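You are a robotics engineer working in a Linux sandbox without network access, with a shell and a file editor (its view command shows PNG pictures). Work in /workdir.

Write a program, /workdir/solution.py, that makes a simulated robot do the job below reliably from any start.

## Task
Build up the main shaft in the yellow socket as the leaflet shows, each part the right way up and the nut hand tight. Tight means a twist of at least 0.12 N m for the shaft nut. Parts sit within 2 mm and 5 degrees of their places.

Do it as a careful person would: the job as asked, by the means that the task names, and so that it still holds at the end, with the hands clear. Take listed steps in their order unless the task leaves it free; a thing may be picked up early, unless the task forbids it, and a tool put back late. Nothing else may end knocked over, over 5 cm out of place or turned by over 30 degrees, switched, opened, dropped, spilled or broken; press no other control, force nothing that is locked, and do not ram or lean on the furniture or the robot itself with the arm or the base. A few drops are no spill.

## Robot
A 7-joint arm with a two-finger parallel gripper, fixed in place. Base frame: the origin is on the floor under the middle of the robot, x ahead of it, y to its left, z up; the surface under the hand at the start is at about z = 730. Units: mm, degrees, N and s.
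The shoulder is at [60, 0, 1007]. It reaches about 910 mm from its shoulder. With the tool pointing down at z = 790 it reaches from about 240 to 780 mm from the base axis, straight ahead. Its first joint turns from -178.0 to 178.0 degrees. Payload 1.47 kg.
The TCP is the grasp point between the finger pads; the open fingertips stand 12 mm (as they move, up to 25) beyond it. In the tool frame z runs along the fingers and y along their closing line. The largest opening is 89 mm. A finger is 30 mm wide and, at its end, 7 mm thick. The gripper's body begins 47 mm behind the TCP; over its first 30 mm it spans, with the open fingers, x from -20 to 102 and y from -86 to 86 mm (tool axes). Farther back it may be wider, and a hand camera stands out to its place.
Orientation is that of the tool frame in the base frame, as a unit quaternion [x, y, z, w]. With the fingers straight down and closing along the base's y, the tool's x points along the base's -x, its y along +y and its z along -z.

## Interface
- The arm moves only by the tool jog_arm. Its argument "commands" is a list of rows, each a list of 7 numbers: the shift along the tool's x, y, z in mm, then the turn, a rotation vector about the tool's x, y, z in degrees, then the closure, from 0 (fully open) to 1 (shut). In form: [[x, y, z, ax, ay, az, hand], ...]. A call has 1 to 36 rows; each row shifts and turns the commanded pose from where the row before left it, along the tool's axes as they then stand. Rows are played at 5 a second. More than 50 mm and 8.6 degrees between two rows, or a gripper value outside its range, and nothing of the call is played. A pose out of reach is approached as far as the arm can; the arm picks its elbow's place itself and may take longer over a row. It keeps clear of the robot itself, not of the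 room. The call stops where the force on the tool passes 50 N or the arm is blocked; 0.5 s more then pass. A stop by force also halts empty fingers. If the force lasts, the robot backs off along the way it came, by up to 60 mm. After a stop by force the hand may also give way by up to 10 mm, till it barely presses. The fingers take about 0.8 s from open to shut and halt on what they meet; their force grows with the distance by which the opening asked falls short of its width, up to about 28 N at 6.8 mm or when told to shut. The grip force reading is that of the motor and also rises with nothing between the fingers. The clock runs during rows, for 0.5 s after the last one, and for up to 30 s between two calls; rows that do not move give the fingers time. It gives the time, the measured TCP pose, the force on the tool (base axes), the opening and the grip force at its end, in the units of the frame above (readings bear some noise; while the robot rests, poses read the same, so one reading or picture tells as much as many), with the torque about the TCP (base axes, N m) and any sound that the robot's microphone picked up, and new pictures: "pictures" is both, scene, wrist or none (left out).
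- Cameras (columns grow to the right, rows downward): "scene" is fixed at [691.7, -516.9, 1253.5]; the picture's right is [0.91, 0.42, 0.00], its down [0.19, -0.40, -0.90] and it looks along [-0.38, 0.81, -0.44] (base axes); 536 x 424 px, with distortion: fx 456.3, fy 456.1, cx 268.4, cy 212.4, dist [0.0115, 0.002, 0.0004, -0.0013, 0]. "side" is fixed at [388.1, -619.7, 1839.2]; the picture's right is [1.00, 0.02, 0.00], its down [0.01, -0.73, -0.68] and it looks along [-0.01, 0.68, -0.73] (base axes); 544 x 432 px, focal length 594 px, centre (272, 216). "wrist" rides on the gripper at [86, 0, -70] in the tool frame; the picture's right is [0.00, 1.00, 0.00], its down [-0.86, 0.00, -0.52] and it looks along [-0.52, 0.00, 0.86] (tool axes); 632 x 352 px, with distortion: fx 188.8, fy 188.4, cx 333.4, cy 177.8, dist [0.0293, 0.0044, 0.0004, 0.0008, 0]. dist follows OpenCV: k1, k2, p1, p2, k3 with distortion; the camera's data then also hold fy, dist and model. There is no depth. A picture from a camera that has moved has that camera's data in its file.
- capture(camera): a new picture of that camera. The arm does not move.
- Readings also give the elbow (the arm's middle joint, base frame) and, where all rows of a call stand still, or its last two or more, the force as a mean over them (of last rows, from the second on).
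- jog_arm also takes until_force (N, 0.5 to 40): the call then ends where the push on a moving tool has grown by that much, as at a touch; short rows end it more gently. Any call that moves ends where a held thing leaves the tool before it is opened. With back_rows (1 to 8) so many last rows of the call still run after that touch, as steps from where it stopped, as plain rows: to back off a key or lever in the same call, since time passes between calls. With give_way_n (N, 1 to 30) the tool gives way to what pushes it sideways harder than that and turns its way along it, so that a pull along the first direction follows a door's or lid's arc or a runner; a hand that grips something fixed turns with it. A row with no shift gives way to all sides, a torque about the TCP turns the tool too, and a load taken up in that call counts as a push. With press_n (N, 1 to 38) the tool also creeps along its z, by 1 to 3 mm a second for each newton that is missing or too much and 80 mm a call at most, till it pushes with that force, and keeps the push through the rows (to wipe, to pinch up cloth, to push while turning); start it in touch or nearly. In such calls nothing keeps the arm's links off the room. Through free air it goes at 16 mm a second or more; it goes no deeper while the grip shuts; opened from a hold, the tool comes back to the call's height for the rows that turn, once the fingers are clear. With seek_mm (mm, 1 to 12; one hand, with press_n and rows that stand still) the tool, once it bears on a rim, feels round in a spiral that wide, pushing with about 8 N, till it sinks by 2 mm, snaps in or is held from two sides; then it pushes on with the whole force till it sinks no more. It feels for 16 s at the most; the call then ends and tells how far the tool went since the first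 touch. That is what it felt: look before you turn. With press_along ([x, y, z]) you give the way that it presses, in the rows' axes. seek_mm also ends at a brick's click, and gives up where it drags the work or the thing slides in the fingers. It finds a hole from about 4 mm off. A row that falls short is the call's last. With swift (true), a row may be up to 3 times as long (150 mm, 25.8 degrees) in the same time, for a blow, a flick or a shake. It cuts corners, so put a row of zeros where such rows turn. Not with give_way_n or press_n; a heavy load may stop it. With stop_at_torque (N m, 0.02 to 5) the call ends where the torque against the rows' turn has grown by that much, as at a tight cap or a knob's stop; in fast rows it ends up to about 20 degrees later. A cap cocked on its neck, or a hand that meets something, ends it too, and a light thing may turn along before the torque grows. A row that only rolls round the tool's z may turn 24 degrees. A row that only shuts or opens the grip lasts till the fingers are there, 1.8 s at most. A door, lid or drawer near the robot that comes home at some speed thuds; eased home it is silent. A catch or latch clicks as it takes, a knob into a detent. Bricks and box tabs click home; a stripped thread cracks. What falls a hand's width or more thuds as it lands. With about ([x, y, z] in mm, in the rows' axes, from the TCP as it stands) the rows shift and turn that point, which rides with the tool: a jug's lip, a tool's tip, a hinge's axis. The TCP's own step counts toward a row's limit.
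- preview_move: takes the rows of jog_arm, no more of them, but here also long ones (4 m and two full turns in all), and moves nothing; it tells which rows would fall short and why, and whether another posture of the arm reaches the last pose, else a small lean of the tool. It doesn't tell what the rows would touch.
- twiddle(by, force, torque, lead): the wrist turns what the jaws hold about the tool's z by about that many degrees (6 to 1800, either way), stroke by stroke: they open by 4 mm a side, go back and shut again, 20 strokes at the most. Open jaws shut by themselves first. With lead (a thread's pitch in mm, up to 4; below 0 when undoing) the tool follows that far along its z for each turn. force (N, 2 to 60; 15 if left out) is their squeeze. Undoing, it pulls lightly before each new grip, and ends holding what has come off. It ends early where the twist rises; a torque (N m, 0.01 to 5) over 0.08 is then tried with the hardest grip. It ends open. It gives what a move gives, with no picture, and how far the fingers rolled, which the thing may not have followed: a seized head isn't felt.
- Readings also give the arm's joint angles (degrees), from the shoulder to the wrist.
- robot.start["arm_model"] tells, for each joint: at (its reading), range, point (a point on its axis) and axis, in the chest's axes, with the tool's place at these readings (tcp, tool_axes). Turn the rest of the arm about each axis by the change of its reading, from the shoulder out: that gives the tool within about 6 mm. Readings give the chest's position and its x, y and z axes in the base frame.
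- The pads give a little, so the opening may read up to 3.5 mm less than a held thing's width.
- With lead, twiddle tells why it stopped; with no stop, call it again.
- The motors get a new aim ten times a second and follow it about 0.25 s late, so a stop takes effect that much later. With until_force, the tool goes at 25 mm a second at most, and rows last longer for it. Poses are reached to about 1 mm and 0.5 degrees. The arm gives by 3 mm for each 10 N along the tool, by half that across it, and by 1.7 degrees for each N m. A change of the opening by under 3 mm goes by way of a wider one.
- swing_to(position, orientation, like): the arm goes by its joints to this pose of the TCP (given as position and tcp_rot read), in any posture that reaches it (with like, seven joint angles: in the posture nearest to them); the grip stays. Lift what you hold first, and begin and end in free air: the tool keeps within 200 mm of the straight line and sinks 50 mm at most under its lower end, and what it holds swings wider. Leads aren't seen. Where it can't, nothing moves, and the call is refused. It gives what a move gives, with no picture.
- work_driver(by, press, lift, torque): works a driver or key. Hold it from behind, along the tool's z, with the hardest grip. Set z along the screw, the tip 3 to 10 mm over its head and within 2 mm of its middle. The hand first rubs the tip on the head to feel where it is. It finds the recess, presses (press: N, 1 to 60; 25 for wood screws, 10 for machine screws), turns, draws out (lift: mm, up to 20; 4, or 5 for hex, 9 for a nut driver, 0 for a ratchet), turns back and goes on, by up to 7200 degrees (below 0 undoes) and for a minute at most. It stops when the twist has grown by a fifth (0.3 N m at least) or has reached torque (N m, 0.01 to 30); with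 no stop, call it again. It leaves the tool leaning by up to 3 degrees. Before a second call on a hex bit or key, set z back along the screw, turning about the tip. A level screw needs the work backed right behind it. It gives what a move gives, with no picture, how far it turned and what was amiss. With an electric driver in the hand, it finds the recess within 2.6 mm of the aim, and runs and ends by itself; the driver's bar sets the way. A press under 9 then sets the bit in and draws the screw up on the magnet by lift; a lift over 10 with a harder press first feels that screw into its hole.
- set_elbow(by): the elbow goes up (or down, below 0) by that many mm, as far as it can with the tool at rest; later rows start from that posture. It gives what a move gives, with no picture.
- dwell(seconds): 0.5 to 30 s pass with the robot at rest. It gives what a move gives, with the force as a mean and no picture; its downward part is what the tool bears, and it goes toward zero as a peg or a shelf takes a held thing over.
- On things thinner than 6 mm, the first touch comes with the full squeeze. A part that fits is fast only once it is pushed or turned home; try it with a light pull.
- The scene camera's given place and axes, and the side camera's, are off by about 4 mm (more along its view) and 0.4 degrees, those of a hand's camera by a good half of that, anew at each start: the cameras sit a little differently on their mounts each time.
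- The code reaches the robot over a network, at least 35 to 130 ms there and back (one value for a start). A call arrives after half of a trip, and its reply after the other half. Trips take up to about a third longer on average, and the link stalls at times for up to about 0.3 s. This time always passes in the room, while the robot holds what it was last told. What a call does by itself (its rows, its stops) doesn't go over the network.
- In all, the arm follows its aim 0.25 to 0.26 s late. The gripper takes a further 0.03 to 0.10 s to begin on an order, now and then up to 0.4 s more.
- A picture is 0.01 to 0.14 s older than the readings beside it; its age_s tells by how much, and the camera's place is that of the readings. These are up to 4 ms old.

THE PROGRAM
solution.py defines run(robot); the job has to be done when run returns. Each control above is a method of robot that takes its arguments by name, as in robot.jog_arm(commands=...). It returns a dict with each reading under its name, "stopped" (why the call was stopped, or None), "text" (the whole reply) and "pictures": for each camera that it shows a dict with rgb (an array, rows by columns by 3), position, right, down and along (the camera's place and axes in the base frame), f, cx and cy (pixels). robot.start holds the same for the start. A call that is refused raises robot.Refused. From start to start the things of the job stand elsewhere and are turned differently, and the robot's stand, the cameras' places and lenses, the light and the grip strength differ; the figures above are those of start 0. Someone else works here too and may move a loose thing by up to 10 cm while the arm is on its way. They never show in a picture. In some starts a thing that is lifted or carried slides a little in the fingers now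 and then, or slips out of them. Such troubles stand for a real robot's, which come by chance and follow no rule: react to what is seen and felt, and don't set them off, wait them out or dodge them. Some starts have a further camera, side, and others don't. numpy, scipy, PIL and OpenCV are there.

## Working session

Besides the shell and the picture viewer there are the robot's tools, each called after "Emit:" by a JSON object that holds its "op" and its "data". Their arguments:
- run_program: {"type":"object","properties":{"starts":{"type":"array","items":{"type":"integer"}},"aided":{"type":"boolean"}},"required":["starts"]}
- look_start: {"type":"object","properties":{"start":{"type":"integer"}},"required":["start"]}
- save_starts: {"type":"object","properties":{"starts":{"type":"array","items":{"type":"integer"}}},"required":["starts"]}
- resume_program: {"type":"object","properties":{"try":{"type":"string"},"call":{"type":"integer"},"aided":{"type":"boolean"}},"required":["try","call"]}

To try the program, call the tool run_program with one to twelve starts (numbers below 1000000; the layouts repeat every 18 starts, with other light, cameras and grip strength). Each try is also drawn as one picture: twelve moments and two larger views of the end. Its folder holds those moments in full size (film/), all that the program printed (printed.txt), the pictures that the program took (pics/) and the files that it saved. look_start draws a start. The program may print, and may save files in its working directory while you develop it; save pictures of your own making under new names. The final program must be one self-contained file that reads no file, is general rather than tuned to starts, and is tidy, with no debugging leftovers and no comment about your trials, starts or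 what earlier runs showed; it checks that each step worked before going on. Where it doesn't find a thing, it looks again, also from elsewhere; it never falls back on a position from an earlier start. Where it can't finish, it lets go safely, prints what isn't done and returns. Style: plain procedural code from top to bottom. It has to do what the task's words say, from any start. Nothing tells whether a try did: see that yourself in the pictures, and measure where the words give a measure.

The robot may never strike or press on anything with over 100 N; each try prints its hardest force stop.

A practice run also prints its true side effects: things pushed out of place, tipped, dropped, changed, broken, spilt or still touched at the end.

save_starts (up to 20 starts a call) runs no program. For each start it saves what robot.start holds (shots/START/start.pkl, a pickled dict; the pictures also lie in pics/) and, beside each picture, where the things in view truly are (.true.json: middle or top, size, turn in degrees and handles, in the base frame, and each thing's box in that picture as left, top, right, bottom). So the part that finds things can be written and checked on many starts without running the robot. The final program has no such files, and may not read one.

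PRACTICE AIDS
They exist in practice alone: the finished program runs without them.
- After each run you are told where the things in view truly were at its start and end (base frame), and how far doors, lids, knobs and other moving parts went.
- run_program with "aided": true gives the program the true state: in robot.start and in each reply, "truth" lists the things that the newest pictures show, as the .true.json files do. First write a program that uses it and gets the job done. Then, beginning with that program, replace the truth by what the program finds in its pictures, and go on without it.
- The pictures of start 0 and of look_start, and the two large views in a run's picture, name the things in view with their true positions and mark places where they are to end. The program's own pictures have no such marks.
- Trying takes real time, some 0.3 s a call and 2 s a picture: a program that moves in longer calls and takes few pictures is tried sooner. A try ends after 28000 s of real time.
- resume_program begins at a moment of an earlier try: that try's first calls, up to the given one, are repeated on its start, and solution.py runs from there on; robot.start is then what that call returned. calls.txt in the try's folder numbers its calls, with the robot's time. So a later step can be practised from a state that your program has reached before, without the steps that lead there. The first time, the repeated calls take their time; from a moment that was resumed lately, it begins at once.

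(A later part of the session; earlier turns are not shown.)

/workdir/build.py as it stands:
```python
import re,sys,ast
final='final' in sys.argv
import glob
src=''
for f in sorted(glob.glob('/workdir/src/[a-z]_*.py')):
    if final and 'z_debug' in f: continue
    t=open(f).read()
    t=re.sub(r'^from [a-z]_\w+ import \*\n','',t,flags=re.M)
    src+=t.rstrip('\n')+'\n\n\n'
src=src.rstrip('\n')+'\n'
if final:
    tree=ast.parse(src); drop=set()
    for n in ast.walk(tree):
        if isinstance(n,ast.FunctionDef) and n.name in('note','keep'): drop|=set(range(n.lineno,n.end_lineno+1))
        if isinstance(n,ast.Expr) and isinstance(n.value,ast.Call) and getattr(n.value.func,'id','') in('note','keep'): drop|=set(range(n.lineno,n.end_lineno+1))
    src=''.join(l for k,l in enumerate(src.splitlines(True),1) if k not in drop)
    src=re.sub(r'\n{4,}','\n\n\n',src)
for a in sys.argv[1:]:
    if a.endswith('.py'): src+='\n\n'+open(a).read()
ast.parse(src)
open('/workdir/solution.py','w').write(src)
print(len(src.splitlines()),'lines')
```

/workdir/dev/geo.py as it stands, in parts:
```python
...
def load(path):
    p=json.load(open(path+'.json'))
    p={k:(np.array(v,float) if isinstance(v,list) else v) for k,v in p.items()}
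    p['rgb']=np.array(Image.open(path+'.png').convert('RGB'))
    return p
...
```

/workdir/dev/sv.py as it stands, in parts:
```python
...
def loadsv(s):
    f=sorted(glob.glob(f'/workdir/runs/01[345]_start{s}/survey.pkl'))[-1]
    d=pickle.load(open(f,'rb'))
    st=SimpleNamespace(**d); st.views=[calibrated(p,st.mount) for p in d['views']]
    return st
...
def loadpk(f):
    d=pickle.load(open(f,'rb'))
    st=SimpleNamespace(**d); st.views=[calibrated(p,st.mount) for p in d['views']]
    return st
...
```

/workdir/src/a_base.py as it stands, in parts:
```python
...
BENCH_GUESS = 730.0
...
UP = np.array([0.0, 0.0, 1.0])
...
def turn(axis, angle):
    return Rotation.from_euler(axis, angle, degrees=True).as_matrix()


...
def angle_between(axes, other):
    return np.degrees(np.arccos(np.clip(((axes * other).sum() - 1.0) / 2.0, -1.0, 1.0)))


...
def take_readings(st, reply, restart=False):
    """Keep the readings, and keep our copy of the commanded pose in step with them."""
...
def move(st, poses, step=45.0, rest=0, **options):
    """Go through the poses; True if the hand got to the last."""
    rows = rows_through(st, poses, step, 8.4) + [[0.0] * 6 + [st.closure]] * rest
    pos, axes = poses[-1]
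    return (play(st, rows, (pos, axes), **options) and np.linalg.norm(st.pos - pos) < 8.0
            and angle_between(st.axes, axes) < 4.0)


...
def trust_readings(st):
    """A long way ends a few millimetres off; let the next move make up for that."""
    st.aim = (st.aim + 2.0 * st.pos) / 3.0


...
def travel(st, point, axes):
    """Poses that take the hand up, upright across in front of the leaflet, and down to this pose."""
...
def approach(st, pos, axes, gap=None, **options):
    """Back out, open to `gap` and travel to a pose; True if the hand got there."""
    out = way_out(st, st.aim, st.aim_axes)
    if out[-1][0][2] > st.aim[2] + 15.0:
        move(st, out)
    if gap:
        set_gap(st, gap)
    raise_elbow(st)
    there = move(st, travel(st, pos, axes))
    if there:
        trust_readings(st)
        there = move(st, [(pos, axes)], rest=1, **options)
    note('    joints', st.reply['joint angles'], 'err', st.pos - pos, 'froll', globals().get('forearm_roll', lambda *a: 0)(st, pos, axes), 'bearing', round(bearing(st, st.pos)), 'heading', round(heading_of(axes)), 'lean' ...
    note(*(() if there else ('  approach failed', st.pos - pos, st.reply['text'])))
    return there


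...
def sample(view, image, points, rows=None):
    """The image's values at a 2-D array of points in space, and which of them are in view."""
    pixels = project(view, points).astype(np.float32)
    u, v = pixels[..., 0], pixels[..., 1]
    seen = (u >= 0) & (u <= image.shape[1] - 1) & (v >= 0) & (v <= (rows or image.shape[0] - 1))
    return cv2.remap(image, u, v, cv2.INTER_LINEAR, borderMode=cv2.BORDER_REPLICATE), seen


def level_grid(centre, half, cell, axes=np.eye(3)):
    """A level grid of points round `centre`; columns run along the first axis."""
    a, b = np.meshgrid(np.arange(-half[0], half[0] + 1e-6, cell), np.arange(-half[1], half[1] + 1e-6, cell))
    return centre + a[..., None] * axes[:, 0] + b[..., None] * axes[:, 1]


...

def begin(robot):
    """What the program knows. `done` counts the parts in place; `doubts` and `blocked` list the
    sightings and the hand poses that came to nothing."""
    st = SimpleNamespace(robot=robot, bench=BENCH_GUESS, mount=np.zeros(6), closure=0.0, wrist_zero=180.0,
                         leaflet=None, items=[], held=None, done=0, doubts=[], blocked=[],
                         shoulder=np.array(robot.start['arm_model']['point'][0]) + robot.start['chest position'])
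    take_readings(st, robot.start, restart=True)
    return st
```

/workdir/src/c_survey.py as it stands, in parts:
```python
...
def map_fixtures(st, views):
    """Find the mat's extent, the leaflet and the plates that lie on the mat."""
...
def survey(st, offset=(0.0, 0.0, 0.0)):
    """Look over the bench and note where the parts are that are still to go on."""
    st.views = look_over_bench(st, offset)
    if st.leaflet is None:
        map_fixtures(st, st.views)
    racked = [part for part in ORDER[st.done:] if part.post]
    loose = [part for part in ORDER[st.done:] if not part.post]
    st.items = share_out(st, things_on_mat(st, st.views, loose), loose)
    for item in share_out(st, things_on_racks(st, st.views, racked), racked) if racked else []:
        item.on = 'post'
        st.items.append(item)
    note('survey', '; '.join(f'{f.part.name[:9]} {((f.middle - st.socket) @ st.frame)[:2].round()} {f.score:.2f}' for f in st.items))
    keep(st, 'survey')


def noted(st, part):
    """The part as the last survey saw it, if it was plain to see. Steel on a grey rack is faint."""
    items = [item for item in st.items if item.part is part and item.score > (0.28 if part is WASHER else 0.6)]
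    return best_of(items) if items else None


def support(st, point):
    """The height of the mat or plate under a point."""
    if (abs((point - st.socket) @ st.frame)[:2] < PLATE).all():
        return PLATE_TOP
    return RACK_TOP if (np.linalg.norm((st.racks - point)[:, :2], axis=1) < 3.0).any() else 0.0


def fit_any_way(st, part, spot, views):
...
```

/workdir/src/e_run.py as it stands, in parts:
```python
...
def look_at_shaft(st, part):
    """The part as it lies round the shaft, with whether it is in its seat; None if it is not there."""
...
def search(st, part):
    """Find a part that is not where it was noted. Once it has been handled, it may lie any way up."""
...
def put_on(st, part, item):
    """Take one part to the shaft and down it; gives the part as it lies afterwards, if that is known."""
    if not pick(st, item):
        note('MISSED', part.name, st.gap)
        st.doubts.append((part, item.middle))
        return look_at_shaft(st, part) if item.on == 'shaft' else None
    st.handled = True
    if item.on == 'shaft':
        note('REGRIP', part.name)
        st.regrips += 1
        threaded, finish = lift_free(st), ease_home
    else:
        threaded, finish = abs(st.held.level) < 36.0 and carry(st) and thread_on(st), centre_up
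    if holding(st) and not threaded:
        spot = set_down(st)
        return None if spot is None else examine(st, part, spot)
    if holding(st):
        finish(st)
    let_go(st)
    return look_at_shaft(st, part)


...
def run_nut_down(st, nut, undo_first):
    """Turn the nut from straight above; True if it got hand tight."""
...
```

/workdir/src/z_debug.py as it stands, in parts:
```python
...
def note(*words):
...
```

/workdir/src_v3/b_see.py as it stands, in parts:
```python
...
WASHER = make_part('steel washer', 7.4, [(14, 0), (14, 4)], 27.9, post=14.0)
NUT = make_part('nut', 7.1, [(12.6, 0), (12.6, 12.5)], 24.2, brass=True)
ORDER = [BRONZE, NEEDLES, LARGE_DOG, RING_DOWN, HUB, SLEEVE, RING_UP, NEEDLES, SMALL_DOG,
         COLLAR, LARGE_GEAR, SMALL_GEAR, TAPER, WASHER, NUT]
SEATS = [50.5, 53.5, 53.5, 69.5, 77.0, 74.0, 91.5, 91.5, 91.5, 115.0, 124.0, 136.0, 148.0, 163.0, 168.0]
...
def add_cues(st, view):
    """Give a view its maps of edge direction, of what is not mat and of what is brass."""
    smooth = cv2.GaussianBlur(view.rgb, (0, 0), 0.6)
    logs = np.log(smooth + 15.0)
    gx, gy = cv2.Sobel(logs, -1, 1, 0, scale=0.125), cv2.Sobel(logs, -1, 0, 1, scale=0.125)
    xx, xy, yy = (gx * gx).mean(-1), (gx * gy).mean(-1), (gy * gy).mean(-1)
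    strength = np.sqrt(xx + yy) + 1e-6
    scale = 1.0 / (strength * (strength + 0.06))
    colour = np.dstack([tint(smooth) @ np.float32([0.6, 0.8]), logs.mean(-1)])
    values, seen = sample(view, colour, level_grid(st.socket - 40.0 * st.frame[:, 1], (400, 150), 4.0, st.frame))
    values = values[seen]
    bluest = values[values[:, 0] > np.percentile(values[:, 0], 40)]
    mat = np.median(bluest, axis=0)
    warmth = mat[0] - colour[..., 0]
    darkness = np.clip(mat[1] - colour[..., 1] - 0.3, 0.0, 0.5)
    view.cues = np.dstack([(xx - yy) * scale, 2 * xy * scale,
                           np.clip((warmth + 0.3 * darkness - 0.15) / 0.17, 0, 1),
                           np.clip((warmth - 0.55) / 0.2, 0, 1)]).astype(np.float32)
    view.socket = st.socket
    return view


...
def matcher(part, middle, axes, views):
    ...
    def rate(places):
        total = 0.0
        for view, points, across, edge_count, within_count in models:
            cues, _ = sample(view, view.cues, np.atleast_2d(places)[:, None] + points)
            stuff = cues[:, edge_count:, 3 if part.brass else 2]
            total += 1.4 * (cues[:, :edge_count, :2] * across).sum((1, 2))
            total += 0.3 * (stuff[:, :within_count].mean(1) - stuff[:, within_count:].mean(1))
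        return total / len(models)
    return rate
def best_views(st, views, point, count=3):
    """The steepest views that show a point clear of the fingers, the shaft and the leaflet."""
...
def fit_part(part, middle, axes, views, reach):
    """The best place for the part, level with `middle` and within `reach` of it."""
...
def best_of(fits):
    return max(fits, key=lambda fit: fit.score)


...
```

View /workdir/runs/029_start27/film.png

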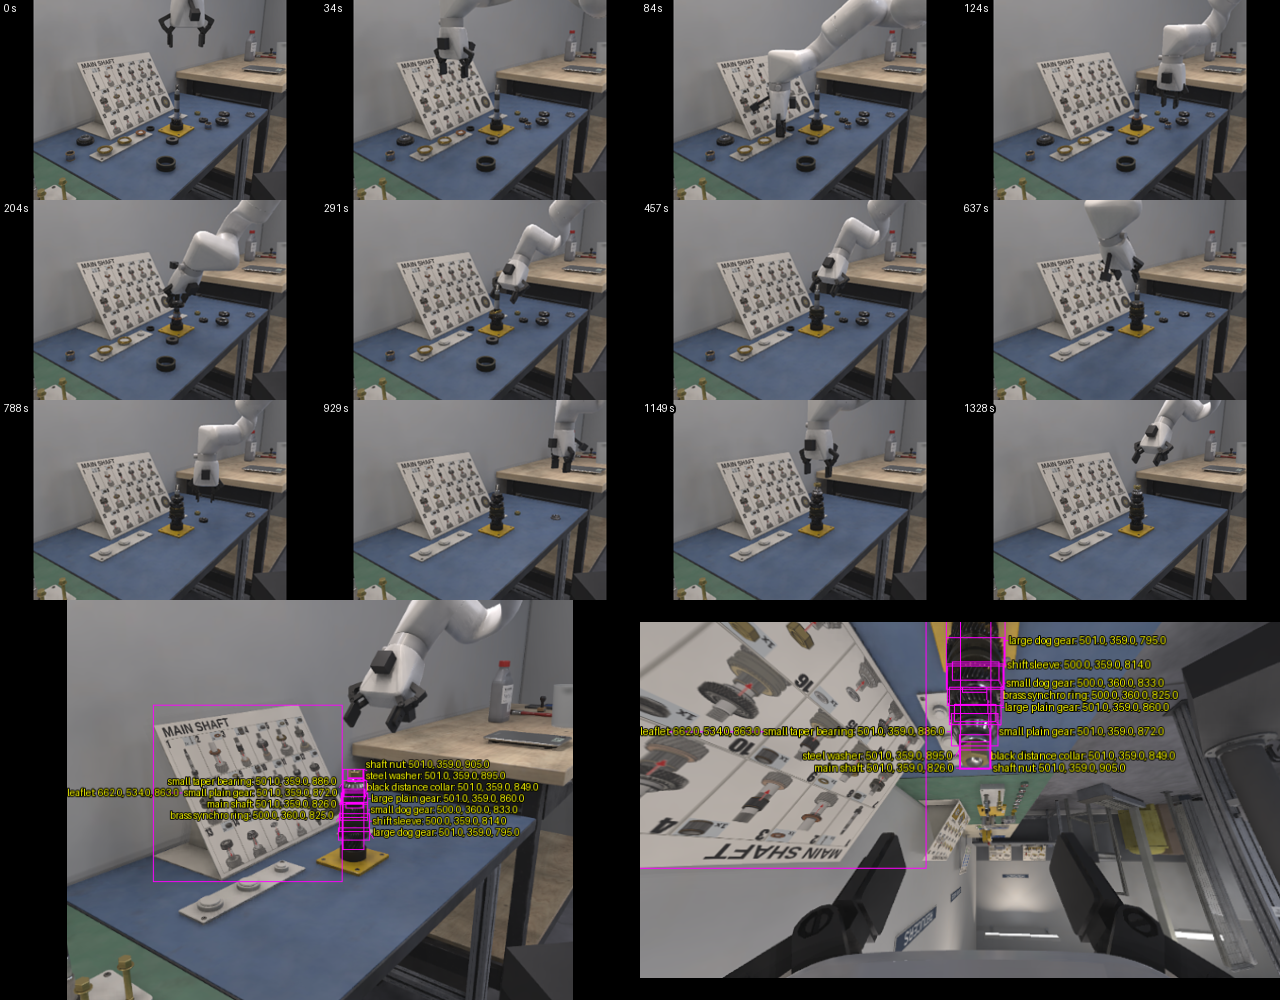

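```bash
cd /workdir/dev; python3 - <<'E'
from sv import *
np.set_printoptions(suppress=True,linewidth=200)
for run in ('029_start24',):
  for f in sorted(glob.glob(f'../runs/{run}/*_seat.pkl'))[:5]:
    st=loadpk(f); print(f[-12:],st.part,(st.views[1].pos-st.views[2].pos).round(1),round(angle_between(st.views[1].axes,st.views[2].axes),2))
import re
for f in sorted(glob.glob('../runs/029*/log.txt')):
    E=np.array([eval(m[1]) for l in open(f) for m in [re.search(r'joints .* err (\[.*?\])',l)] if m])
    G=np.array([eval(m[1]) for l in open(f) for m in [re.search(r'  grip .* err (\[.*?\])',l)] if m])
    n=np.linalg.norm(E,axis=1); print(f[8:19],len(n),np.sort(n)[-6:].round(1),'grip',abs(G).max(0))
E
grep -h "^mount" ../runs/029*/log.txt; grep -h "  seat" ../runs/029_start30/log.txt | sed 's/np.float64//g' | cut -c1-150; grep -n -B12 -A12 "REGRIP large gear" ../runs/029_start30/log.txt | sed 's/np.float64//g' | cut -c1-200 | grep -v preview
```

```text
002_seat.pkl bronze washer [-0.9  0.2  1.5] 0.34
004_seat.pkl needle bearing [4.7 6.8 3.3] 0.33
006_seat.pkl large dog gear [0.5 1.3 1.8] 0.28
008_seat.pkl ring, teeth down [-1.  -0.1 -0.1] 0.4
009_seat.pkl ring, teeth down [-1.2  0.8 -0.5] 0.51
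029_start24 93 [1.7 1.8 1.9 1.9 2.4 8.4] grip [2.29 2.73 2.52]
029_start27 112 [1.5 1.5 1.5 1.6 1.6 1.6] grip [2.12 1.74 2.15]
029_start29 116 [1.6 1.7 1.9 2.1 8.5 9.9] grip [1.9  1.72 1.53]
029_start30 83 [1.2 1.3 1.3 1.3 1.3 1.8] grip [1.14 1.4  0.9 ]
029_start31 90 [1.5 1.6 1.7 1.8 1.8 2.4] grip [2.04 1.65 1.93]
029_start35 102 [1.4 1.5 1.5 1.5 1.6 1.6] grip [2.85 3.56 1.97]
mount [1.38, -1.13, -2.41, -0.05, -0.11, -0.1] [458.66, -50.45, 730.04] [3, 3, 4, 3, 3, 3, 2]
mount [1.44, -1.06, -1.97, -0.0, -0.1, -0.18] [458.62, -50.33, 730.04] [3, 3, 4, 3, 3, 3, 2, 3]
mount [1.38, -1.19, -1.75, -0.01, -0.09, -0.17] [458.64, -50.31, 730.04] [3, 3, 4, 3, 3, 3, 2, 3, 3]
mount [0.68, 2.57, 0.57, 0.05, 0.09, -0.14] [499.93, 359.0, 730.04] [3, 3, 3, 4, 3, 3, 3, 2]
mount [0.74, 2.62, 0.48, 0.06, 0.08, -0.13] [499.94, 359.0, 730.04] [3, 3, 3, 4, 3, 3, 3, 2, 2]
mount [0.78, 2.63, 0.44, 0.05, 0.06, -0.11] [499.95, 359.0, 730.04] [3, 3, 3, 4, 3, 3, 3, 2, 2, 2]
mount [-1.02, -1.98, -3.55, -0.41, 0.28, 0.2] [499.8, 288.59, 729.94] [3, 3, 3, 4, 3, 3, 3, 2]
mount [-1.06, -1.85, -3.4, -0.38, 0.29, 0.2] [499.79, 288.58, 729.94] [3, 3, 3, 4, 3, 3, 3, 2, 2]
mount [-1.0, -1.85, -3.44, -0.39, 0.27, 0.2] [499.8, 288.58, 729.94] [3, 3, 3, 4, 3, 3, 3, 2, 2, 2]
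mount [-3.28, 1.19, 3.88, 0.05, 0.01, -0.04] [457.46, -99.38, 730.14] [3, 3, 3, 4, 3, 3, 4, 2]
mount [-3.61, 1.11, 4.0, 0.05, 0.08, -0.06] [457.52, -99.36, 730.14] [3, 3, 3, 4, 3, 3, 4, 2, 3]
mount [-3.59, 0.91, 3.97, 0.02, 0.08, -0.07] [457.52, -99.4, 730.14] [3, 3, 3, 4, 3, 3, 4, 2, 3, 3]
mount [1.03, 2.14, -1.67, 0.05, 0.45, -0.05] [359.48, 359.69, 729.84] [3, 3, 3, 4, 3, 3, 3, 2]
mount [1.57, 2.18, -1.37, 0.08, 0.37, -0.12] [359.34, 359.59, 729.84] [3, 3, 3, 4, 3, 3, 3, 2, 2]
mount [1.65, 2.08, -1.01, 0.08, 0.36, -0.13] [359.29, 359.6, 729.84] [3, 3, 3, 4, 3, 3, 3, 2, 2, 2]
mount [1.99, -1.0, 0.16, 0.03, 0.05, 0.01] [464.12, 394.43, 729.74] [3, 3, 3, 4, 3, 3, 3, 2]
mount [1.98, -1.11, 0.21, 0.01, 0.05, 0.02] [464.12, 394.43, 729.74] [3, 3, 3, 4, 3, 3, 3, 2, 2]
mount [1.99, -1.15, 0.3, 0.01, 0.05, 0.03] [464.12, 394.41, 729.74] [3, 3, 3, 4, 3, 3, 3, 2, 2, 2]
  seat bronze washer home [-0.35, -0.5, 1.0] 0.86 best [-0.6, 0.0, 0.75] 0.88 tilt 2.0 change 0.89
  seat needle bearing home [-1.3, -0.85, -1.0] 0.66 best [-2.05, -1.35, -1.5] 0.71 tilt 2.0 change 0.57
  seat large dog gear home [-1.0, -0.85, 0.0] 0.57 best [2.85, 3.65, 2.5] 0.6 tilt 2.0 change 0.56
  seat ring, teeth down home [0.0, 1.0, -1.0] 0.65 best [-0.5, 0.5, -0.5] 0.67 tilt 4.0 change 0.55
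  seat hub home [-0.85, -0.5, 0.0] 0.83 best [-0.35, 0.0, 0.0] 0.84 tilt 2.0 change 0.79
  seat sleeve home [-1.0, 0.15, 0.0] 0.82 best [-0.5, 0.65, 0.5] 0.83 tilt 0.0 change 0.47
  seat ring, teeth up home [0.2, 1.3, 1.0] 0.8 best [0.3, 1.5, 1.0] 0.8 tilt 0.0 change 0.75
  seat needle bearing home [1.3, 1.3, 0.0] 0.56 best [1.05, 0.8, 0.0] 0.57 tilt 2.0 change 0.44
  seat small dog gear home [-1.15, 1.3, 0.0] 0.42 best [5.3, 4.8, 1.5] 0.6 tilt 0.0 change 0.8
  seat collar home [0.3, 0.0, 0.0] 0.81 best [0.05, 0.25, -0.5] 0.82 tilt 0.0 change 0.88
  seat large gear home [-0.85, 1.15, 1.0] 0.59 best [2.15, 2.4, 2.25] 0.66 tilt 2.0 change 0.74
  seat large gear home [-1.3, -1.3, 0.0] 0.61 best [-1.3, -1.8, -1.0] 0.62 tilt 4.0 change 0.73
  seat small gear home [-1.3, -1.3, 1.0] 0.5 best [-1.8, -2.3, -0.5] 0.56 tilt 4.0 change 0.66
  seat taper bearing home [-0.2, -0.15, 1.0] 0.66 best [1.3, 0.15, 1.5] 0.72 tilt 2.0 change 0.45
  seat steel washer home [-1.3, 1.15, -1.0] 0.7 best [-1.3, 1.15, -1.0] 0.7 tilt 0.0 change 0.32
  seat nut home [-0.15, -0.2, -1.0] 0.49 best [-0.5, 0.15, 10.0] 0.9 tilt 2.0 change 0.97
  seat nut home [1.15, 0.35, 1.0] 0.83 best [1.15, 0.35, 1.25] 0.85 tilt 2.0 change 0.83
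267-  lower large gear bottom 124.7 goal 121.0 e [0.35, -0.06] 45.6
268-    joints [-5.5, -9.8, -8.3, 131.9, -1.6, 57.9, -42.6] err [-0.12, 0.3, 0.16] froll 0.0 bearing -14 heading -150 lean 0 zero -179
269-    joints [3.6, 25.6, -3.8, 94.4, -18.4, 97.2, -26.5] err [-0.23, 0.5, -0.3] froll 18.92 bearing -11 heading -150 lean 42 zero -179
270-  seat large gear home [-0.85, 1.15, 1.0] 0.59 best [2.15, 2.4, 2.25] 0.66 tilt 2.0 change 0.74
276-  plan (11, 16, -150, 42, 0, 88.8)
277-    joints [4.0, 29.7, -2.5, 83.0, -18.1, 104.9, -27.3] err [-0.14, -0.55, -0.77] froll 19.01 bearing -8 heading -150 lean 42 zero -179
278-  grip large gear 45.5 err [-0.01, 1.1, -0.12] F [1.6, 0.8, -0.8]
279:REGRIP large gear
280-  lifted 45.5 [0.4, -0.1, -2.2] [0.02, -0.03, 0.0] level 43.0
281-  lower large gear bottom 126.5 goal 121.0 e [0.77, -0.24] 45.5
282-    joints [-7.6, -9.5, -6.1, 131.7, -1.4, 57.9, -43.0] err [0.28, -0.3, -0.64] froll 0.0 bearing -14 heading -150 lean 0 zero -179
283-    joints [1.9, 25.9, -1.8, 93.8, -18.8, 97.9, -26.0] err [0.27, 0.4, 0.2] froll 18.92 bearing -11 heading -150 lean 42 zero -179
284-  seat large gear home [-1.3, -1.3, 0.0] 0.61 best [-1.3, -1.8, -1.0] 0.62 tilt 4.0 change 0.73
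285-PART 13 small gear clock 689.1
```

```bash
cd /workdir; show(){ grep -n -B$3 -A$4 "$2" runs/$1/log.txt | sed 's/np.float64//g' | cut -c1-$5 | grep -v "preview\|joints \["; echo; }; show 029_start35 "MISSED ring" 6 30 330; show 029_start29 "MISSED needle" 6 25 330; show 029_start30 "MISSED hub" 8 16 330
```

```text
88-  plan (-11, 1, 80, 35, 0, 88.8)
90-  grip ring, teeth down 47.1 err [0.85, 0.1, -1.38] F [-0.7, -0.2, -0.2]
91:MISSED ring, teeth down 88.6
94-  seat ring, teeth down home [-0.7, 0.35, 0.0] 0.62 best [-0.85, 1.0, -0.5] 0.74 tilt 6.0 change 0.53
95-PART 6 hub clock 311.9
102-  plan (11, 27, 130, 42, 0, 88.8)
104-  plan (13, 72, -120, 0, 0, (53.6))
106-  look hub [0.65, 0.2] 1.09 at [-161.67, -194.78, 7.25]
107-  grip hub 43.9 err [0.6, 0.75, -0.5] F [-1.2, -0.3, 0.4]
108-  lower hub bottom 117.3 goal 116.24 e [0.51, 0.16] 43.9
111-  seat hub home [0.35, -1.0, 0.0] 0.66 best [0.85, -0.5, 0.0] 0.67 tilt 4.0 change 0.8
112-PART 7 sleeve clock 362.4
119-  plan (12, 32, 130, 42, 0, 88.8)
121-  plan (3, 5, 20, 0, 0, (68.0))

208-  plan (11, 13, 130, 42, 0, 88.8)
210-  plan (9, 14, -150, -9, 0, (37.6))
212-  look needle bearing [0.0, 0.65] 1.12 at [-262.34, 167.76, 12.0]
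213-  grip needle bearing 0.0 err [-0.31, -0.45, -0.24] F [0.2, -0.2, 0.5]
214:MISSED needle bearing 37.6
223-survey small dog [185. -37.] 1.06; large gea [ 244. -132.] 1.08; taper bea [258.  15.] 0.99; small gea [ 85. -38.] 1.08; collar [  19. -108.] 1.12; needle be [-254.  252.] 1.10; nut [112.  18.] 1.20; steel was [125.  73.] 0.60; steel was [-125.   73.] 0.00; steel was [-210.   75.] 0.00; steel was [-295.   74.] 0.00
224-  plan (3, 14, -170, -27, 0, (37.6))
226-  look needle bearing [1.5, 1.0] 1.34 at [-254.01, 253.9, 12.0]
227-  grip needle bearing 26.9 err [0.13, -0.99, 0.48] F [0.2, -0.4, 0.3]
228-  lower needle bearing bottom 102.67 goal 103.72 e [0.33, -0.36] 26.9
231-  seat needle bearing home [-0.8, 0.0, -1.0] 0.5 best [-0.55, 0.75, -3.75] 0.61 tilt 7.21 change 0.43
232-PART 10 small dog gear clock 751.6
239-  plan (12, 33, 130, 42, 0, 88.8)

109-  plan (12, 27, -140, 42, 0, 88.8)
111-  plan (13, 59, -150, 0, 0, (53.6))
113-  look hub [-0.65, 0.65] 1.13 at [-333.17, 161.69, 7.25]
114-  grip hub 0.0 err [-0.5, 0.9, 0.1] F [-0.7, -0.9, -0.1]
115:MISSED hub 53.4
124-survey sleeve [-260.  -56.] 1.18; small dog [111. -88.] 1.04; large gea [ 297. -169.] 1.06; hub [-250.  168.] 1.10; taper bea [215. -59.] 0.93; small gea [   6. -173.] 1.05; collar [   2. -103.] 1.14; needle be [207.  11.] 1.01; nut [143.   3.] 1.13; ring, tee [-295.   74.] 1.23; steel was [124.  76.] 0.53; steel was [-126. 
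125-  plan (11, 16, -110, 0, 0, (53.6))
127-  look hub [-0.5, -0.15] 1.14 at [-250.2, 167.65, 7.25]
128-  grip hub 44.0 err [0.64, 0.48, -0.2] F [0.8, -0.3, 0.4]
129-  lower hub bottom 115.1 goal 116.44 e [-0.9, 0.04] 44.0
```

```bash
cd /workdir/dev; cat > t34.py <<'E'
from sv import *
from c_survey import *
import collections
R=collections.defaultdict(list)
P={p.name:p for p in ORDER}
for f in sorted(glob.glob('../runs/02[234579]*/*_look.pkl')):
    d=pickle.load(open(f,'rb')); part=P[d['part']]
    if not part.sided: continue
    st=loadpk(f); v=add_cues(st,st.views[0])
    a=fit_part(part,st.middle,np.eye(3),[v],4.0); b=fit_part(part,st.middle,turn('x',180),[v],9.0)
    R[part.name].append((round(a.score-b.score,2),round(a.score,2),f[8:-9]))
for k,v in R.items(): print(k,len(v),[(float(a),float(b),c) for a,b,c in sorted(v)[:5]],np.median([x[0] for x in v]))
E
python3 t34.py
```

```text
large dog gear 29 [(-0.12, 0.92, '025_start27/007'), (-0.1, 0.86, '027_start27/005'), (-0.06, 0.86, '029_start27/005'), (0.04, 0.82, '029_start31/005'), (0.06, 0.84, '022_start10/005')] 0.1
ring, teeth down 24 [(-0.06, 1.06, '027_start26/007'), (-0.06, 1.09, '025_start27/010'), (-0.04, 1.08, '025_start26/008'), (-0.04, 1.08, '027_start28/007'), (-0.01, 1.06, '027_start35/007')] 0.015
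ring, teeth up 24 [(0.15, 1.12, '027_start35/028'), (0.16, 1.13, '024_start24/014'), (0.16, 1.17, '029_start35/017'), (0.17, 1.13, '022_start0/016'), (0.17, 1.13, '029_start27/014')] 0.18
small dog gear 20 [(0.13, 0.91, '029_start29/030'), (0.13, 0.94, '029_start30/019'), (0.13, 0.97, '029_start31/022'), (0.14, 0.86, '022_start13/020'), (0.15, 0.85, '022_start10/021')] 0.20500000000000002
taper bearing 16 [(0.09, 0.99, '022_start13/031'), (0.11, 0.86, '022_start0/028'), (0.11, 0.97, '029_start31/030'), (0.12, 0.87, '022_start14/035'), (0.13, 0.92, '029_start27/032')] 0.165
```

```bash
cd /workdir/dev; cat > t35.py <<'E'
from sv import *
from c_survey import *
import collections
R=collections.defaultdict(list)
P={p.name:p for p in ORDER}
for f in sorted(glob.glob('../runs/0[12]*/000_survey.pkl')):
    st=loadpk(f); V=[add_cues(st,v) for v in st.views]; items=st.items; st.leaflet=None; map_fixtures(st,V)
    for name,mid in items:
        part=P[name]
        if not part.sided: continue
        ch=best_views(st,V,mid)
        a=fit_part(part,mid,np.eye(3),ch,3.0); b=fit_part(part,mid,turn('x',180),ch,9.0)
        R[part.name].append((round(a.score-b.score,2),round(a.score,2),len(ch),f[8:-15]))
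for k,v in R.items(): print(k,len(v),[(float(a),float(b),n,c) for a,b,n,c in sorted(v)[:5]],np.median([x[0] for x in v]))
E
time python3 t35.py
```

```text
small dog gear 46 [(0.08, 0.99, 3, '017_start11'), (0.15, 1.1, 3, '023_start13'), (0.16, 1.06, 3, '029_start29'), (0.16, 1.06, 3, '029_start31'), (0.17, 1.05, 2, '022_start10')] 0.22
large dog gear 46 [(-0.23, 0.9, 1, '017_start1'), (0.01, 0.9, 3, '027_start28'), (0.02, 0.89, 3, '028_start21'), (0.03, 0.95, 1, '017_start9'), (0.04, 0.91, 3, '017_start10')] 0.09
taper bearing 46 [(-0.02, 1.08, 1, '029_start31'), (0.01, 0.95, 1, '023_start2'), (0.01, 1.06, 1, '022_start13'), (0.02, 0.94, 1, '022_start2'), (0.02, 1.1, 1, '023_start13')] 0.185
ring, teeth up 46 [(0.08, 0.98, 1, '017_start9'), (0.08, 1.06, 1, '017_start8'), (0.09, 1.1, 1, '025_start26'), (0.09, 1.11, 1, '017_start4'), (0.1, 1.11, 1, '027_start26')] 0.14
ring, teeth down 46 [(-0.09, 1.01, 2, '017_start1'), (-0.08, 1.02, 2, '017_start7'), (-0.07, 1.06, 2, '017_start14'), (-0.07, 1.08, 2, '017_start13'), (-0.07, 1.1, 2, '017_start2')] 0.0
real	0m48.540s
user	0m48.260s
sys	0m0.783s
```

```bash
cd /workdir; python3 - <<'E'
import sys; sys.path.insert(0,'/workdir/dev'); from ed import *
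sub('a','''    there = move(st, travel(st, pos, axes))
    if there:
        trust_readings(st)
''','''    there = move(st, travel(st, pos, axes))
    if there or (not st.reply['stopped'] and np.linalg.norm(st.pos - pos) < 25.0):
        trust_readings(st)
''')
sub('b','''        total = 0.0
''','''        total = np.zeros(len(places))
''')
sub('b','np.atleast_2d(places)[:, None]','places[:, None]')
sub('b','return total / len(models)','return total / max(len(models), 1)')
sub('b','''    values, seen = sample(view, colour, level_grid(st.socket - 40.0 * st.frame[:, 1], (400, 150), 4.0, st.frame))
    values = values[seen]
''','''    if st.floor is None:
        values, seen = sample(view, colour, level_grid(st.socket - 40.0 * st.frame[:, 1], (400, 150), 4.0, st.frame))
    else:
        values, seen = sample(view, colour, st.grid[::2, ::2])
        seen &= st.floor[::2, ::2]
    values = values[seen]
''')
cut('c','def noted(st, part):','def support','''def noted(st, part):
    """The part as the last survey saw it, if it was plain to see and the right way up."""
    least = 0.28 if part is WASHER else 0.6      # steel on a grey rack is faint
    items = [item for item in st.items if item.part is part and item.score > least]
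    item = best_of(items) if items else None
    if item and part.sided and item.on == 'bench':
        upended = fit_part(part, item.middle, turn('x', 180.0), best_views(st, st.views, item.middle), 9.0)
        note(*(('UPENDED', part.name, upended.score, item.score) if upended.score > item.score + 0.05 else ()))
        return item if upended.score < item.score + 0.05 else None
    return item


''')
cut('a','def begin(robot):',None,'''def begin(robot):
    """What the program knows. `done` counts the parts in place; `doubts` and `blocked` list the
    sightings and the hand poses that came to nothing."""
    st = SimpleNamespace(robot=robot, bench=BENCH_GUESS, mount=np.zeros(6), closure=0.0, wrist_zero=180.0,
                         floor=None, items=[], held=None, done=0, doubts=[], blocked=[],
                         shoulder=np.array(robot.start['arm_model']['point'][0]) + robot.start['chest position'])
    take_readings(st, robot.start, restart=True)
    return st
''')
sub('c','if st.leaflet is None:','if st.floor is None:')
sub('z',"'REGRIP', ","'REGRIP', 'UPENDED', ")
E
sed -i 's/^    st=SimpleNamespace(\*\*d); st.views/    st=SimpleNamespace(**d); st.floor=None; st.views/' dev/sv.py
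cd dev; cat > t36.py <<'E'
from sv import *
from c_survey import *
P={p.name:p for p in ORDER}
for run in ('029_start29','029_start30','029_start24'):
    s0=loadpk(f'../runs/{run}/000_survey.pkl'); V=[add_cues(s0,v) for v in s0.views]; map_fixtures(s0,V)
    D=[]
    for f in sorted(glob.glob(f'../runs/{run}/*_look.pkl')+glob.glob(f'../runs/{run}/*_seat.pkl')):
        st=loadpk(f); part=P[st.part]; mid=st.middle if 'look' in f else st.socket+(SEATS[st.done]+part.height/2)*UP
        a=fit_part(part,mid,np.eye(3),[add_cues(st,v) for v in st.views[:2]],3.0)
        st.floor,st.grid=s0.floor,s0.grid
        b=fit_part(part,mid,np.eye(3),[add_cues(st,v) for v in st.views[:2]],3.0)
        D.append((b.score-a.score,np.linalg.norm(a.middle-b.middle)))
    D=np.array(D); print(run,len(D),D.min(0).round(3),D.max(0).round(3))
E
python3 t36.py
```

```text
029_start29 40 [-0.003  0.   ] [0.004 0.   ]
029_start30 33 [-0.003  0.   ] [0.002 0.212]
029_start24 37 [-0.005  0.   ] [0.003 0.212]
```

```bash
cd /workdir; cat > dev/x9.py <<'E'
_install = install
def install(st, part):
    _install(st, part)
    if part is NUT:
        item = look_at_shaft(st, part)
        print('redo', run_nut_down(st, item, True), look_at_shaft(st, part).seated)
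E
python3 build.py dev/x9.py
```

```text
1386 lines
```

Emit:
{"op": "run_program", "data": {"starts": [32,33,34,36,37,38,39,40,41,43]}}

```text
start 32: the program ran to its end; ended at 1166 s after 558 calls; force stops 0; side effects: none; picture: runs/030_start32/film.png
truly, at the start (base frame, mm): 
truly, at the end (base frame, mm): bronze thrust washer middle [359.0, 359.0, 782.0], turned -49.0 degrees; needle bearing middle [359.0, 359.0, 796.0], turned 113.0 degrees; large dog gear middle [360.0, 359.0, 795.0], turned -100.0 degrees; brass synchro ring middle [360.0, 359.0, 803.0], turned -48.0 degrees; synchro hub middle [359.0, 359.0, 814.0], turned 68.0 degrees; shift sleeve middle [359.0, 359.0, 814.0], turned 151.0 degrees; brass synchro ring middle [359.0, 359.0, 825.0], turned -46.0 degrees; needle bearing middle [359.0, 359.0, 833.0], turned 150.0 degrees; small dog gear middle [359.0, 360.0, 833.0], turned -38.0 degrees; black distance collar middle [359.0, 359.0, 849.0], turned -79.0 degrees; large plain gear middle [359.0, 359.0, 860.0], turned -50.0 degrees; small plain gear middle [359.0, 359.0, 872.0], turned 85.0 degrees; small taper bearing middle [359.0, 359.0, 886.0], turned 78.0 degrees; steel washer middle [359.0, 359.0, 895.0], turned -47.0 degrees; shaft nut middle [359.0, 359.0, 905.0], turned 151.0 degrees; main shaft middle [359.0, 359.0, 826.0], turned -47.0 degrees
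REGRIP small dog gear
MISSED small gear 47.1
redo True True
The main shaft is built up and its nut is hand tight.
END 1166.0

start 33: the program ran to its end; ended at 1133 s after 548 calls; force stops 0; side effects: none; picture: runs/030_start33/film.png
truly, at the start (base frame, mm): 
truly, at the end (base frame, mm): bronze thrust washer middle [466.0, 253.0, 782.0], turned -52.0 degrees; needle bearing middle [465.0, 253.0, 833.0], turned 66.0 degrees; large dog gear middle [465.0, 253.0, 795.0], turned -95.0 degrees; brass synchro ring middle [465.0, 253.0, 803.0], turned -49.0 degrees; synchro hub middle [465.0, 253.0, 814.0], turned 152.0 degrees; shift sleeve middle [465.0, 253.0, 814.0], turned -118.0 degrees; brass synchro ring middle [465.0, 253.0, 825.0], turned -51.0 degrees; needle bearing middle [465.0, 253.0, 796.0], turned 2.0 degrees; small dog gear middle [466.0, 253.0, 833.0], turned -62.0 degrees; black distance collar middle [466.0, 253.0, 849.0], turned -54.0 degrees; large plain gear middle [465.0, 253.0, 860.0], turned -163.0 degrees; small plain gear middle [465.0, 253.0, 872.0], turned -24.0 degrees; small taper bearing middle [465.0, 253.0, 886.0], turned -18.0 degrees; steel washer middle [465.0, 253.0, 895.0], turned -51.0 degrees; shaft nut middle [465.0, 253.0, 905.0], turned 60.0 degrees; main shaft middle [465.0, 253.0, 826.0], turned -47.0 degrees
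REGRIP small dog gear
REGRIP large gear
redo True True
The main shaft is built up and its nut is hand tight.
END 1133.3

start 34: the program ran to its end; ended at 1179 s after 594 calls; force stops 0; side effects: none; picture: runs/030_start34/film.png
truly, at the start (base frame, mm): 
truly, at the end (base frame, mm): bronze thrust washer middle [458.0, -100.0, 782.0], turned -94.0 degrees; needle bearing middle [458.0, -100.0, 833.0], turned 81.0 degrees; large dog gear middle [458.0, -101.0, 795.0], turned -148.0 degrees; brass synchro ring middle [458.0, -100.0, 803.0], turned -90.0 degrees; synchro hub middle [458.0, -100.0, 814.0], turned 141.0 degrees; shift sleeve middle [458.0, -100.0, 814.0], turned 177.0 degrees; brass synchro ring middle [458.0, -100.0, 825.0], turned -93.0 degrees; needle bearing middle [458.0, -100.0, 796.0], turned -141.0 degrees; small dog gear middle [458.0, -100.0, 833.0], turned -77.0 degrees; black distance collar middle [458.0, -100.0, 849.0], turned -32.0 degrees; large plain gear middle [458.0, -100.0, 860.0], turned -73.0 degrees; small plain gear middle [458.0, -100.0, 872.0], turned 65.0 degrees; small taper bearing middle [458.0, -100.0, 886.0], turned 105.0 degrees; steel washer middle [458.0, -100.0, 895.0], turned -93.0 degrees; shaft nut middle [458.0, -100.0, 905.0], turned -179.0 degrees; main shaft middle [458.0, -100.0, 826.0], turned -92.0 degrees
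UPENDED large dog gear 1.04 0.77
UPENDED large dog gear 1.06 0.77
REGRIP ring, teeth down
redo True True
The main shaft is built up and its nut is hand tight.
END 1179.0

start 36: the program ran to its end; ended at 1072 s after 520 calls; force stops 0; side effects: none; picture: runs/030_start36/film.png
truly, at the start (base frame, mm): 
truly, at the end (base frame, mm): bronze thrust washer middle [395.0, 324.0, 782.0], turned -48.0 degrees; needle bearing middle [395.0, 324.0, 796.0], turned 42.0 degrees; large dog gear middle [394.0, 324.0, 795.0], turned 109.0 degrees; brass synchro ring middle [395.0, 324.0, 803.0], turned -51.0 degrees; synchro hub middle [395.0, 324.0, 814.0], turned 33.0 degrees; shift sleeve middle [395.0, 324.0, 814.0], turned -145.0 degrees; brass synchro ring middle [395.0, 324.0, 825.0], turned -51.0 degrees; needle bearing middle [395.0, 324.0, 833.0], turned 104.0 degrees; small dog gear middle [395.0, 324.0, 833.0], turned -54.0 degrees; black distance collar middle [395.0, 324.0, 849.0], turned -180.0 degrees; large plain gear middle [395.0, 324.0, 860.0], turned 93.0 degrees; small plain gear middle [395.0, 324.0, 872.0], turned -168.0 degrees; small taper bearing middle [395.0, 324.0, 886.0], turned 9.0 degrees; steel washer middle [395.0, 324.0, 895.0], turned -41.0 degrees; shaft nut middle [395.0, 324.0, 905.0], turned -57.0 degrees; main shaft middle [395.0, 324.0, 826.0], turned -47.0 degrees
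REGRIP large dog gear
redo True True
The main shaft is built up and its nut is hand tight.
END 1071.9

start 37: the program ran to its end; ended at 1233 s after 617 calls; force stops 0; side effects: none; picture: runs/030_start37/film.png
truly, at the start (base frame, mm): 
truly, at the end (base frame, mm): bronze thrust washer middle [458.0, 150.0, 782.0], turned -93.0 degrees; needle bearing middle [458.0, 150.0, 833.0], turned -141.0 degrees; large dog gear middle [458.0, 149.0, 795.0], turned -49.0 degrees; brass synchro ring middle [458.0, 149.0, 803.0], turned -90.0 degrees; synchro hub middle [458.0, 150.0, 814.0], turned -21.0 degrees; shift sleeve middle [458.0, 150.0, 814.0], turned -54.0 degrees; brass synchro ring middle [458.0, 151.0, 825.0], turned -90.0 degrees; needle bearing middle [458.0, 150.0, 796.0], turned -102.0 degrees; small dog gear middle [458.0, 150.0, 833.0], turned -119.0 degrees; black distance collar middle [458.0, 150.0, 849.0], turned -103.0 degrees; large plain gear middle [458.0, 150.0, 860.0], turned -178.0 degrees; small plain gear middle [458.0, 150.0, 872.0], turned 141.0 degrees; small taper bearing middle [458.0, 150.0, 886.0], turned 159.0 degrees; steel washer middle [458.0, 150.0, 895.0], turned -84.0 degrees; shaft nut middle [458.0, 150.0, 905.0], turned -26.0 degrees; main shaft middle [458.0, 150.0, 826.0], turned -92.0 degrees
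UPENDED large dog gear 1.04 0.86
UPENDED large dog gear 1.07 0.86
REGRIP ring, teeth down
  descent [0.42, 0.46, 8.31] clock: 722.1 / wrist_force: [-0.1, 0.1, 1.7] / moment: [0.02, 0.06, 0.01] / finge
MISSED large gear 57.8
redo True True
The main shaft is built up and its nut is hand tight.
END 1233.2

start 38: the program ran to its end; ended at 1364 s after 592 calls; force stops 0; side effects: none; picture: runs/030_start38/film.png
truly, at the start (base frame, mm): 
truly, at the end (base frame, mm): bronze thrust washer middle [465.0, 395.0, 782.0], turned -48.0 degrees; needle bearing middle [466.0, 394.0, 833.0], turned 124.0 degrees; large dog gear middle [466.0, 394.0, 795.0], turned -126.0 degrees; brass synchro ring middle [466.0, 394.0, 803.0], turned -46.0 degrees; synchro hub middle [465.0, 394.0, 814.0], turned 81.0 degrees; shift sleeve middle [466.0, 394.0, 814.0], turned -168.0 degrees; brass synchro ring middle [466.0, 394.0, 825.0], turned -46.0 degrees; needle bearing middle [466.0, 394.0, 796.0], turned -104.0 degrees; small dog gear middle [466.0, 394.0, 833.0], turned -47.0 degrees; black distance collar middle [466.0, 395.0, 849.0], turned -100.0 degrees; large plain gear middle [466.0, 395.0, 860.0], turned -28.0 degrees; small plain gear middle [466.0, 395.0, 872.0], turned -58.0 degrees; small taper bearing middle [466.0, 394.0, 886.0], turned -139.0 degrees; steel washer middle [466.0, 394.0, 895.0], turned -49.0 degrees; shaft nut middle [465.0, 394.0, 905.0], turned -119.0 degrees; main shaft middle [465.0, 394.0, 826.0], turned -47.0 degrees
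REGRIP ring, teeth down
REGRIP ring, teeth down
MISSED sleeve 67.8
MISSED small gear 47.1
UPENDED taper bearing 0.89 0.79
UPENDED taper bearing 0.86 0.79
redo True True
The main shaft is built up and its nut is hand tight.
END 1363.8

start 39: the program ran to its end; ended at 939 s after 519 calls; force stops 0; side effects: none; picture: runs/030_start39/film.png
truly, at the start (base frame, mm): 
truly, at the end (base frame, mm): bronze thrust washer middle [359.0, 359.0, 782.0], turned -61.0 degrees; needle bearing middle [359.0, 359.0, 833.0], turned -180.0 degrees; large dog gear middle [359.0, 360.0, 795.0], turned 39.0 degrees; brass synchro ring middle [359.0, 359.0, 803.0], turned -47.0 degrees; synchro hub middle [359.0, 359.0, 814.0], turned 47.0 degrees; shift sleeve middle [359.0, 360.0, 814.0], turned -18.0 degrees; brass synchro ring middle [359.0, 359.0, 825.0], turned -46.0 degrees; needle bearing middle [359.0, 359.0, 796.0], turned -133.0 degrees; small dog gear middle [359.0, 359.0, 833.0], turned -7.0 degrees; black distance collar middle [359.0, 359.0, 849.0], turned 10.0 degrees; large plain gear middle [359.0, 359.0, 860.0], turned -133.0 degrees; small plain gear middle [359.0, 359.0, 872.0], turned 41.0 degrees; small taper bearing middle [359.0, 359.0, 886.0], turned -78.0 degrees; steel washer middle [359.0, 359.0, 895.0], turned -43.0 degrees; shaft nut middle [529.0, 207.0, 736.0], turned -37.0 degrees; main shaft middle [359.0, 359.0, 826.0], turned -45.0 degrees
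  descent [0.84, 0.38, 11.1] clock: 291.4 / wrist_force: [0.9, 0.6, 0.1] / moment: [-0.01, -0.02, -0.02] / fin
MISSED hub 53.8
REGRIP small dog gear
Stopped: the steel washer lies where the hand cannot grip it. Not done: steel washer; nut
END 939.2

start 40: the program ran to its end; ended at 1416 s after 624 calls; force stops 0; side effects: none; picture: runs/030_start40/film.png
truly, at the start (base frame, mm): 
truly, at the end (base frame, mm): bronze thrust washer middle [501.0, 288.0, 782.0], turned -46.0 degrees; needle bearing middle [500.0, 288.0, 833.0], turned -34.0 degrees; large dog gear middle [501.0, 289.0, 795.0], turned -142.0 degrees; brass synchro ring middle [501.0, 289.0, 803.0], turned -46.0 degrees; synchro hub middle [501.0, 288.0, 814.0], turned -47.0 degrees; shift sleeve middle [501.0, 288.0, 814.0], turned 153.0 degrees; brass synchro ring middle [500.0, 288.0, 825.0], turned -48.0 degrees; needle bearing middle [501.0, 288.0, 796.0], turned 44.0 degrees; small dog gear middle [500.0, 288.0, 833.0], turned -37.0 degrees; black distance collar middle [501.0, 288.0, 849.0], turned 121.0 degrees; large plain gear middle [501.0, 288.0, 860.0], turned -62.0 degrees; small plain gear middle [501.0, 288.0, 872.0], turned -92.0 degrees; small taper bearing middle [501.0, 289.0, 886.0], turned 2.0 degrees; steel washer middle [501.0, 289.0, 895.0], turned -45.0 degrees; shaft nut middle [501.0, 288.0, 905.0], turned 108.0 degrees; main shaft middle [501.0, 288.0, 826.0], turned -47.0 degrees
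MISSED large dog gear 88.9
REGRIP ring, teeth down
REGRIP ring, teeth down
REGRIP ring, teeth down
TAKE OFF ring, teeth down
  descent [1.09, 1.01, 5.32] clock: 488.3 / wrist_force: [-1.0, -0.9, -0.1] / moment: [-0.05, 0.06, 0.02] / fi
MISSED ring, teeth down 60.1
redo True True
The main shaft is built up and its nut is hand tight.
END 1415.9

start 41: the program ran to its end; ended at 1036 s after 489 calls; force stops 0; side effects: none; picture: runs/030_start41/film.png
truly, at the start (base frame, mm): 
truly, at the end (base frame, mm): bronze thrust washer middle [465.0, 253.0, 782.0], turned -47.0 degrees; needle bearing middle [465.0, 253.0, 796.0], turned -154.0 degrees; large dog gear middle [466.0, 253.0, 795.0], turned 63.0 degrees; brass synchro ring middle [465.0, 253.0, 803.0], turned -49.0 degrees; synchro hub middle [465.0, 253.0, 814.0], turned -176.0 degrees; shift sleeve middle [465.0, 253.0, 814.0], turned -102.0 degrees; brass synchro ring middle [465.0, 254.0, 825.0], turned -51.0 degrees; needle bearing middle [465.0, 253.0, 833.0], turned -110.0 degrees; small dog gear middle [465.0, 253.0, 833.0], turned -57.0 degrees; black distance collar middle [465.0, 253.0, 849.0], turned -38.0 degrees; large plain gear middle [465.0, 253.0, 860.0], turned 173.0 degrees; small plain gear middle [465.0, 253.0, 872.0], turned -178.0 degrees; small taper bearing middle [465.0, 253.0, 886.0], turned 148.0 degrees; steel washer middle [465.0, 253.0, 895.0], turned -45.0 degrees; shaft nut middle [465.0, 253.0, 905.0], turned 70.0 degrees; main shaft middle [465.0, 253.0, 826.0], turned -47.0 degrees
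redo True True
The main shaft is built up and its nut is hand tight.
END 1035.9

start 43: the program ran to its end; ended at 1373 s after 672 calls; force stops 0; side effects: none; picture: runs/030_start43/film.png
truly, at the start (base frame, mm): 
truly, at the end (base frame, mm): bronze thrust washer middle [360.0, 359.0, 782.0], turned -42.0 degrees; needle bearing middle [359.0, 359.0, 796.0], turned 78.0 degrees; large dog gear middle [360.0, 359.0, 795.0], turned 69.0 degrees; brass synchro ring middle [360.0, 358.0, 803.0], turned -49.0 degrees; synchro hub middle [360.0, 359.0, 814.0], turned -168.0 degrees; shift sleeve middle [360.0, 359.0, 814.0], turned -153.0 degrees; brass synchro ring middle [359.0, 358.0, 825.0], turned -50.0 degrees; needle bearing middle [359.0, 359.0, 833.0], turned 4.0 degrees; small dog gear middle [359.0, 359.0, 833.0], turned -17.0 degrees; black distance collar middle [359.0, 359.0, 849.0], turned -104.0 degrees; large plain gear middle [359.0, 359.0, 860.0], turned -83.0 degrees; small plain gear middle [359.0, 359.0, 872.0], turned -19.0 degrees; small taper bearing middle [359.0, 359.0, 886.0], turned 155.0 degrees; steel washer middle [359.0, 359.0, 895.0], turned -46.0 degrees; shaft nut middle [359.0, 359.0, 905.0], turned -57.0 degrees; main shaft middle [359.0, 359.0, 826.0], turned -47.0 degrees
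REGRIP ring, teeth down
REGRIP small dog gear
  descent [1.42, -0.48, 5.23] clock: 755.9 / wrist_force: [-0.5, 0.1, 0.9] / moment: [0.03, 0.01, 0.03] / fing
MISSED taper bearing 53.0
  descent [0.17, 0.02, 3.38] clock: 849.6 / wrist_force: [1.4, -0.5, 0.9] / moment: [-0.02, 0.01, -0.01] / fin
  LOST [117.18, 0.37, 66.36] clock: 912.5 / wrist_force: [-1.6, 2.0, -0.3] / moment: [-0.22, -0.16, 0.03] / fi
redo True True
The main shaft is built up and its nut is hand tight.
END 1372.5
```

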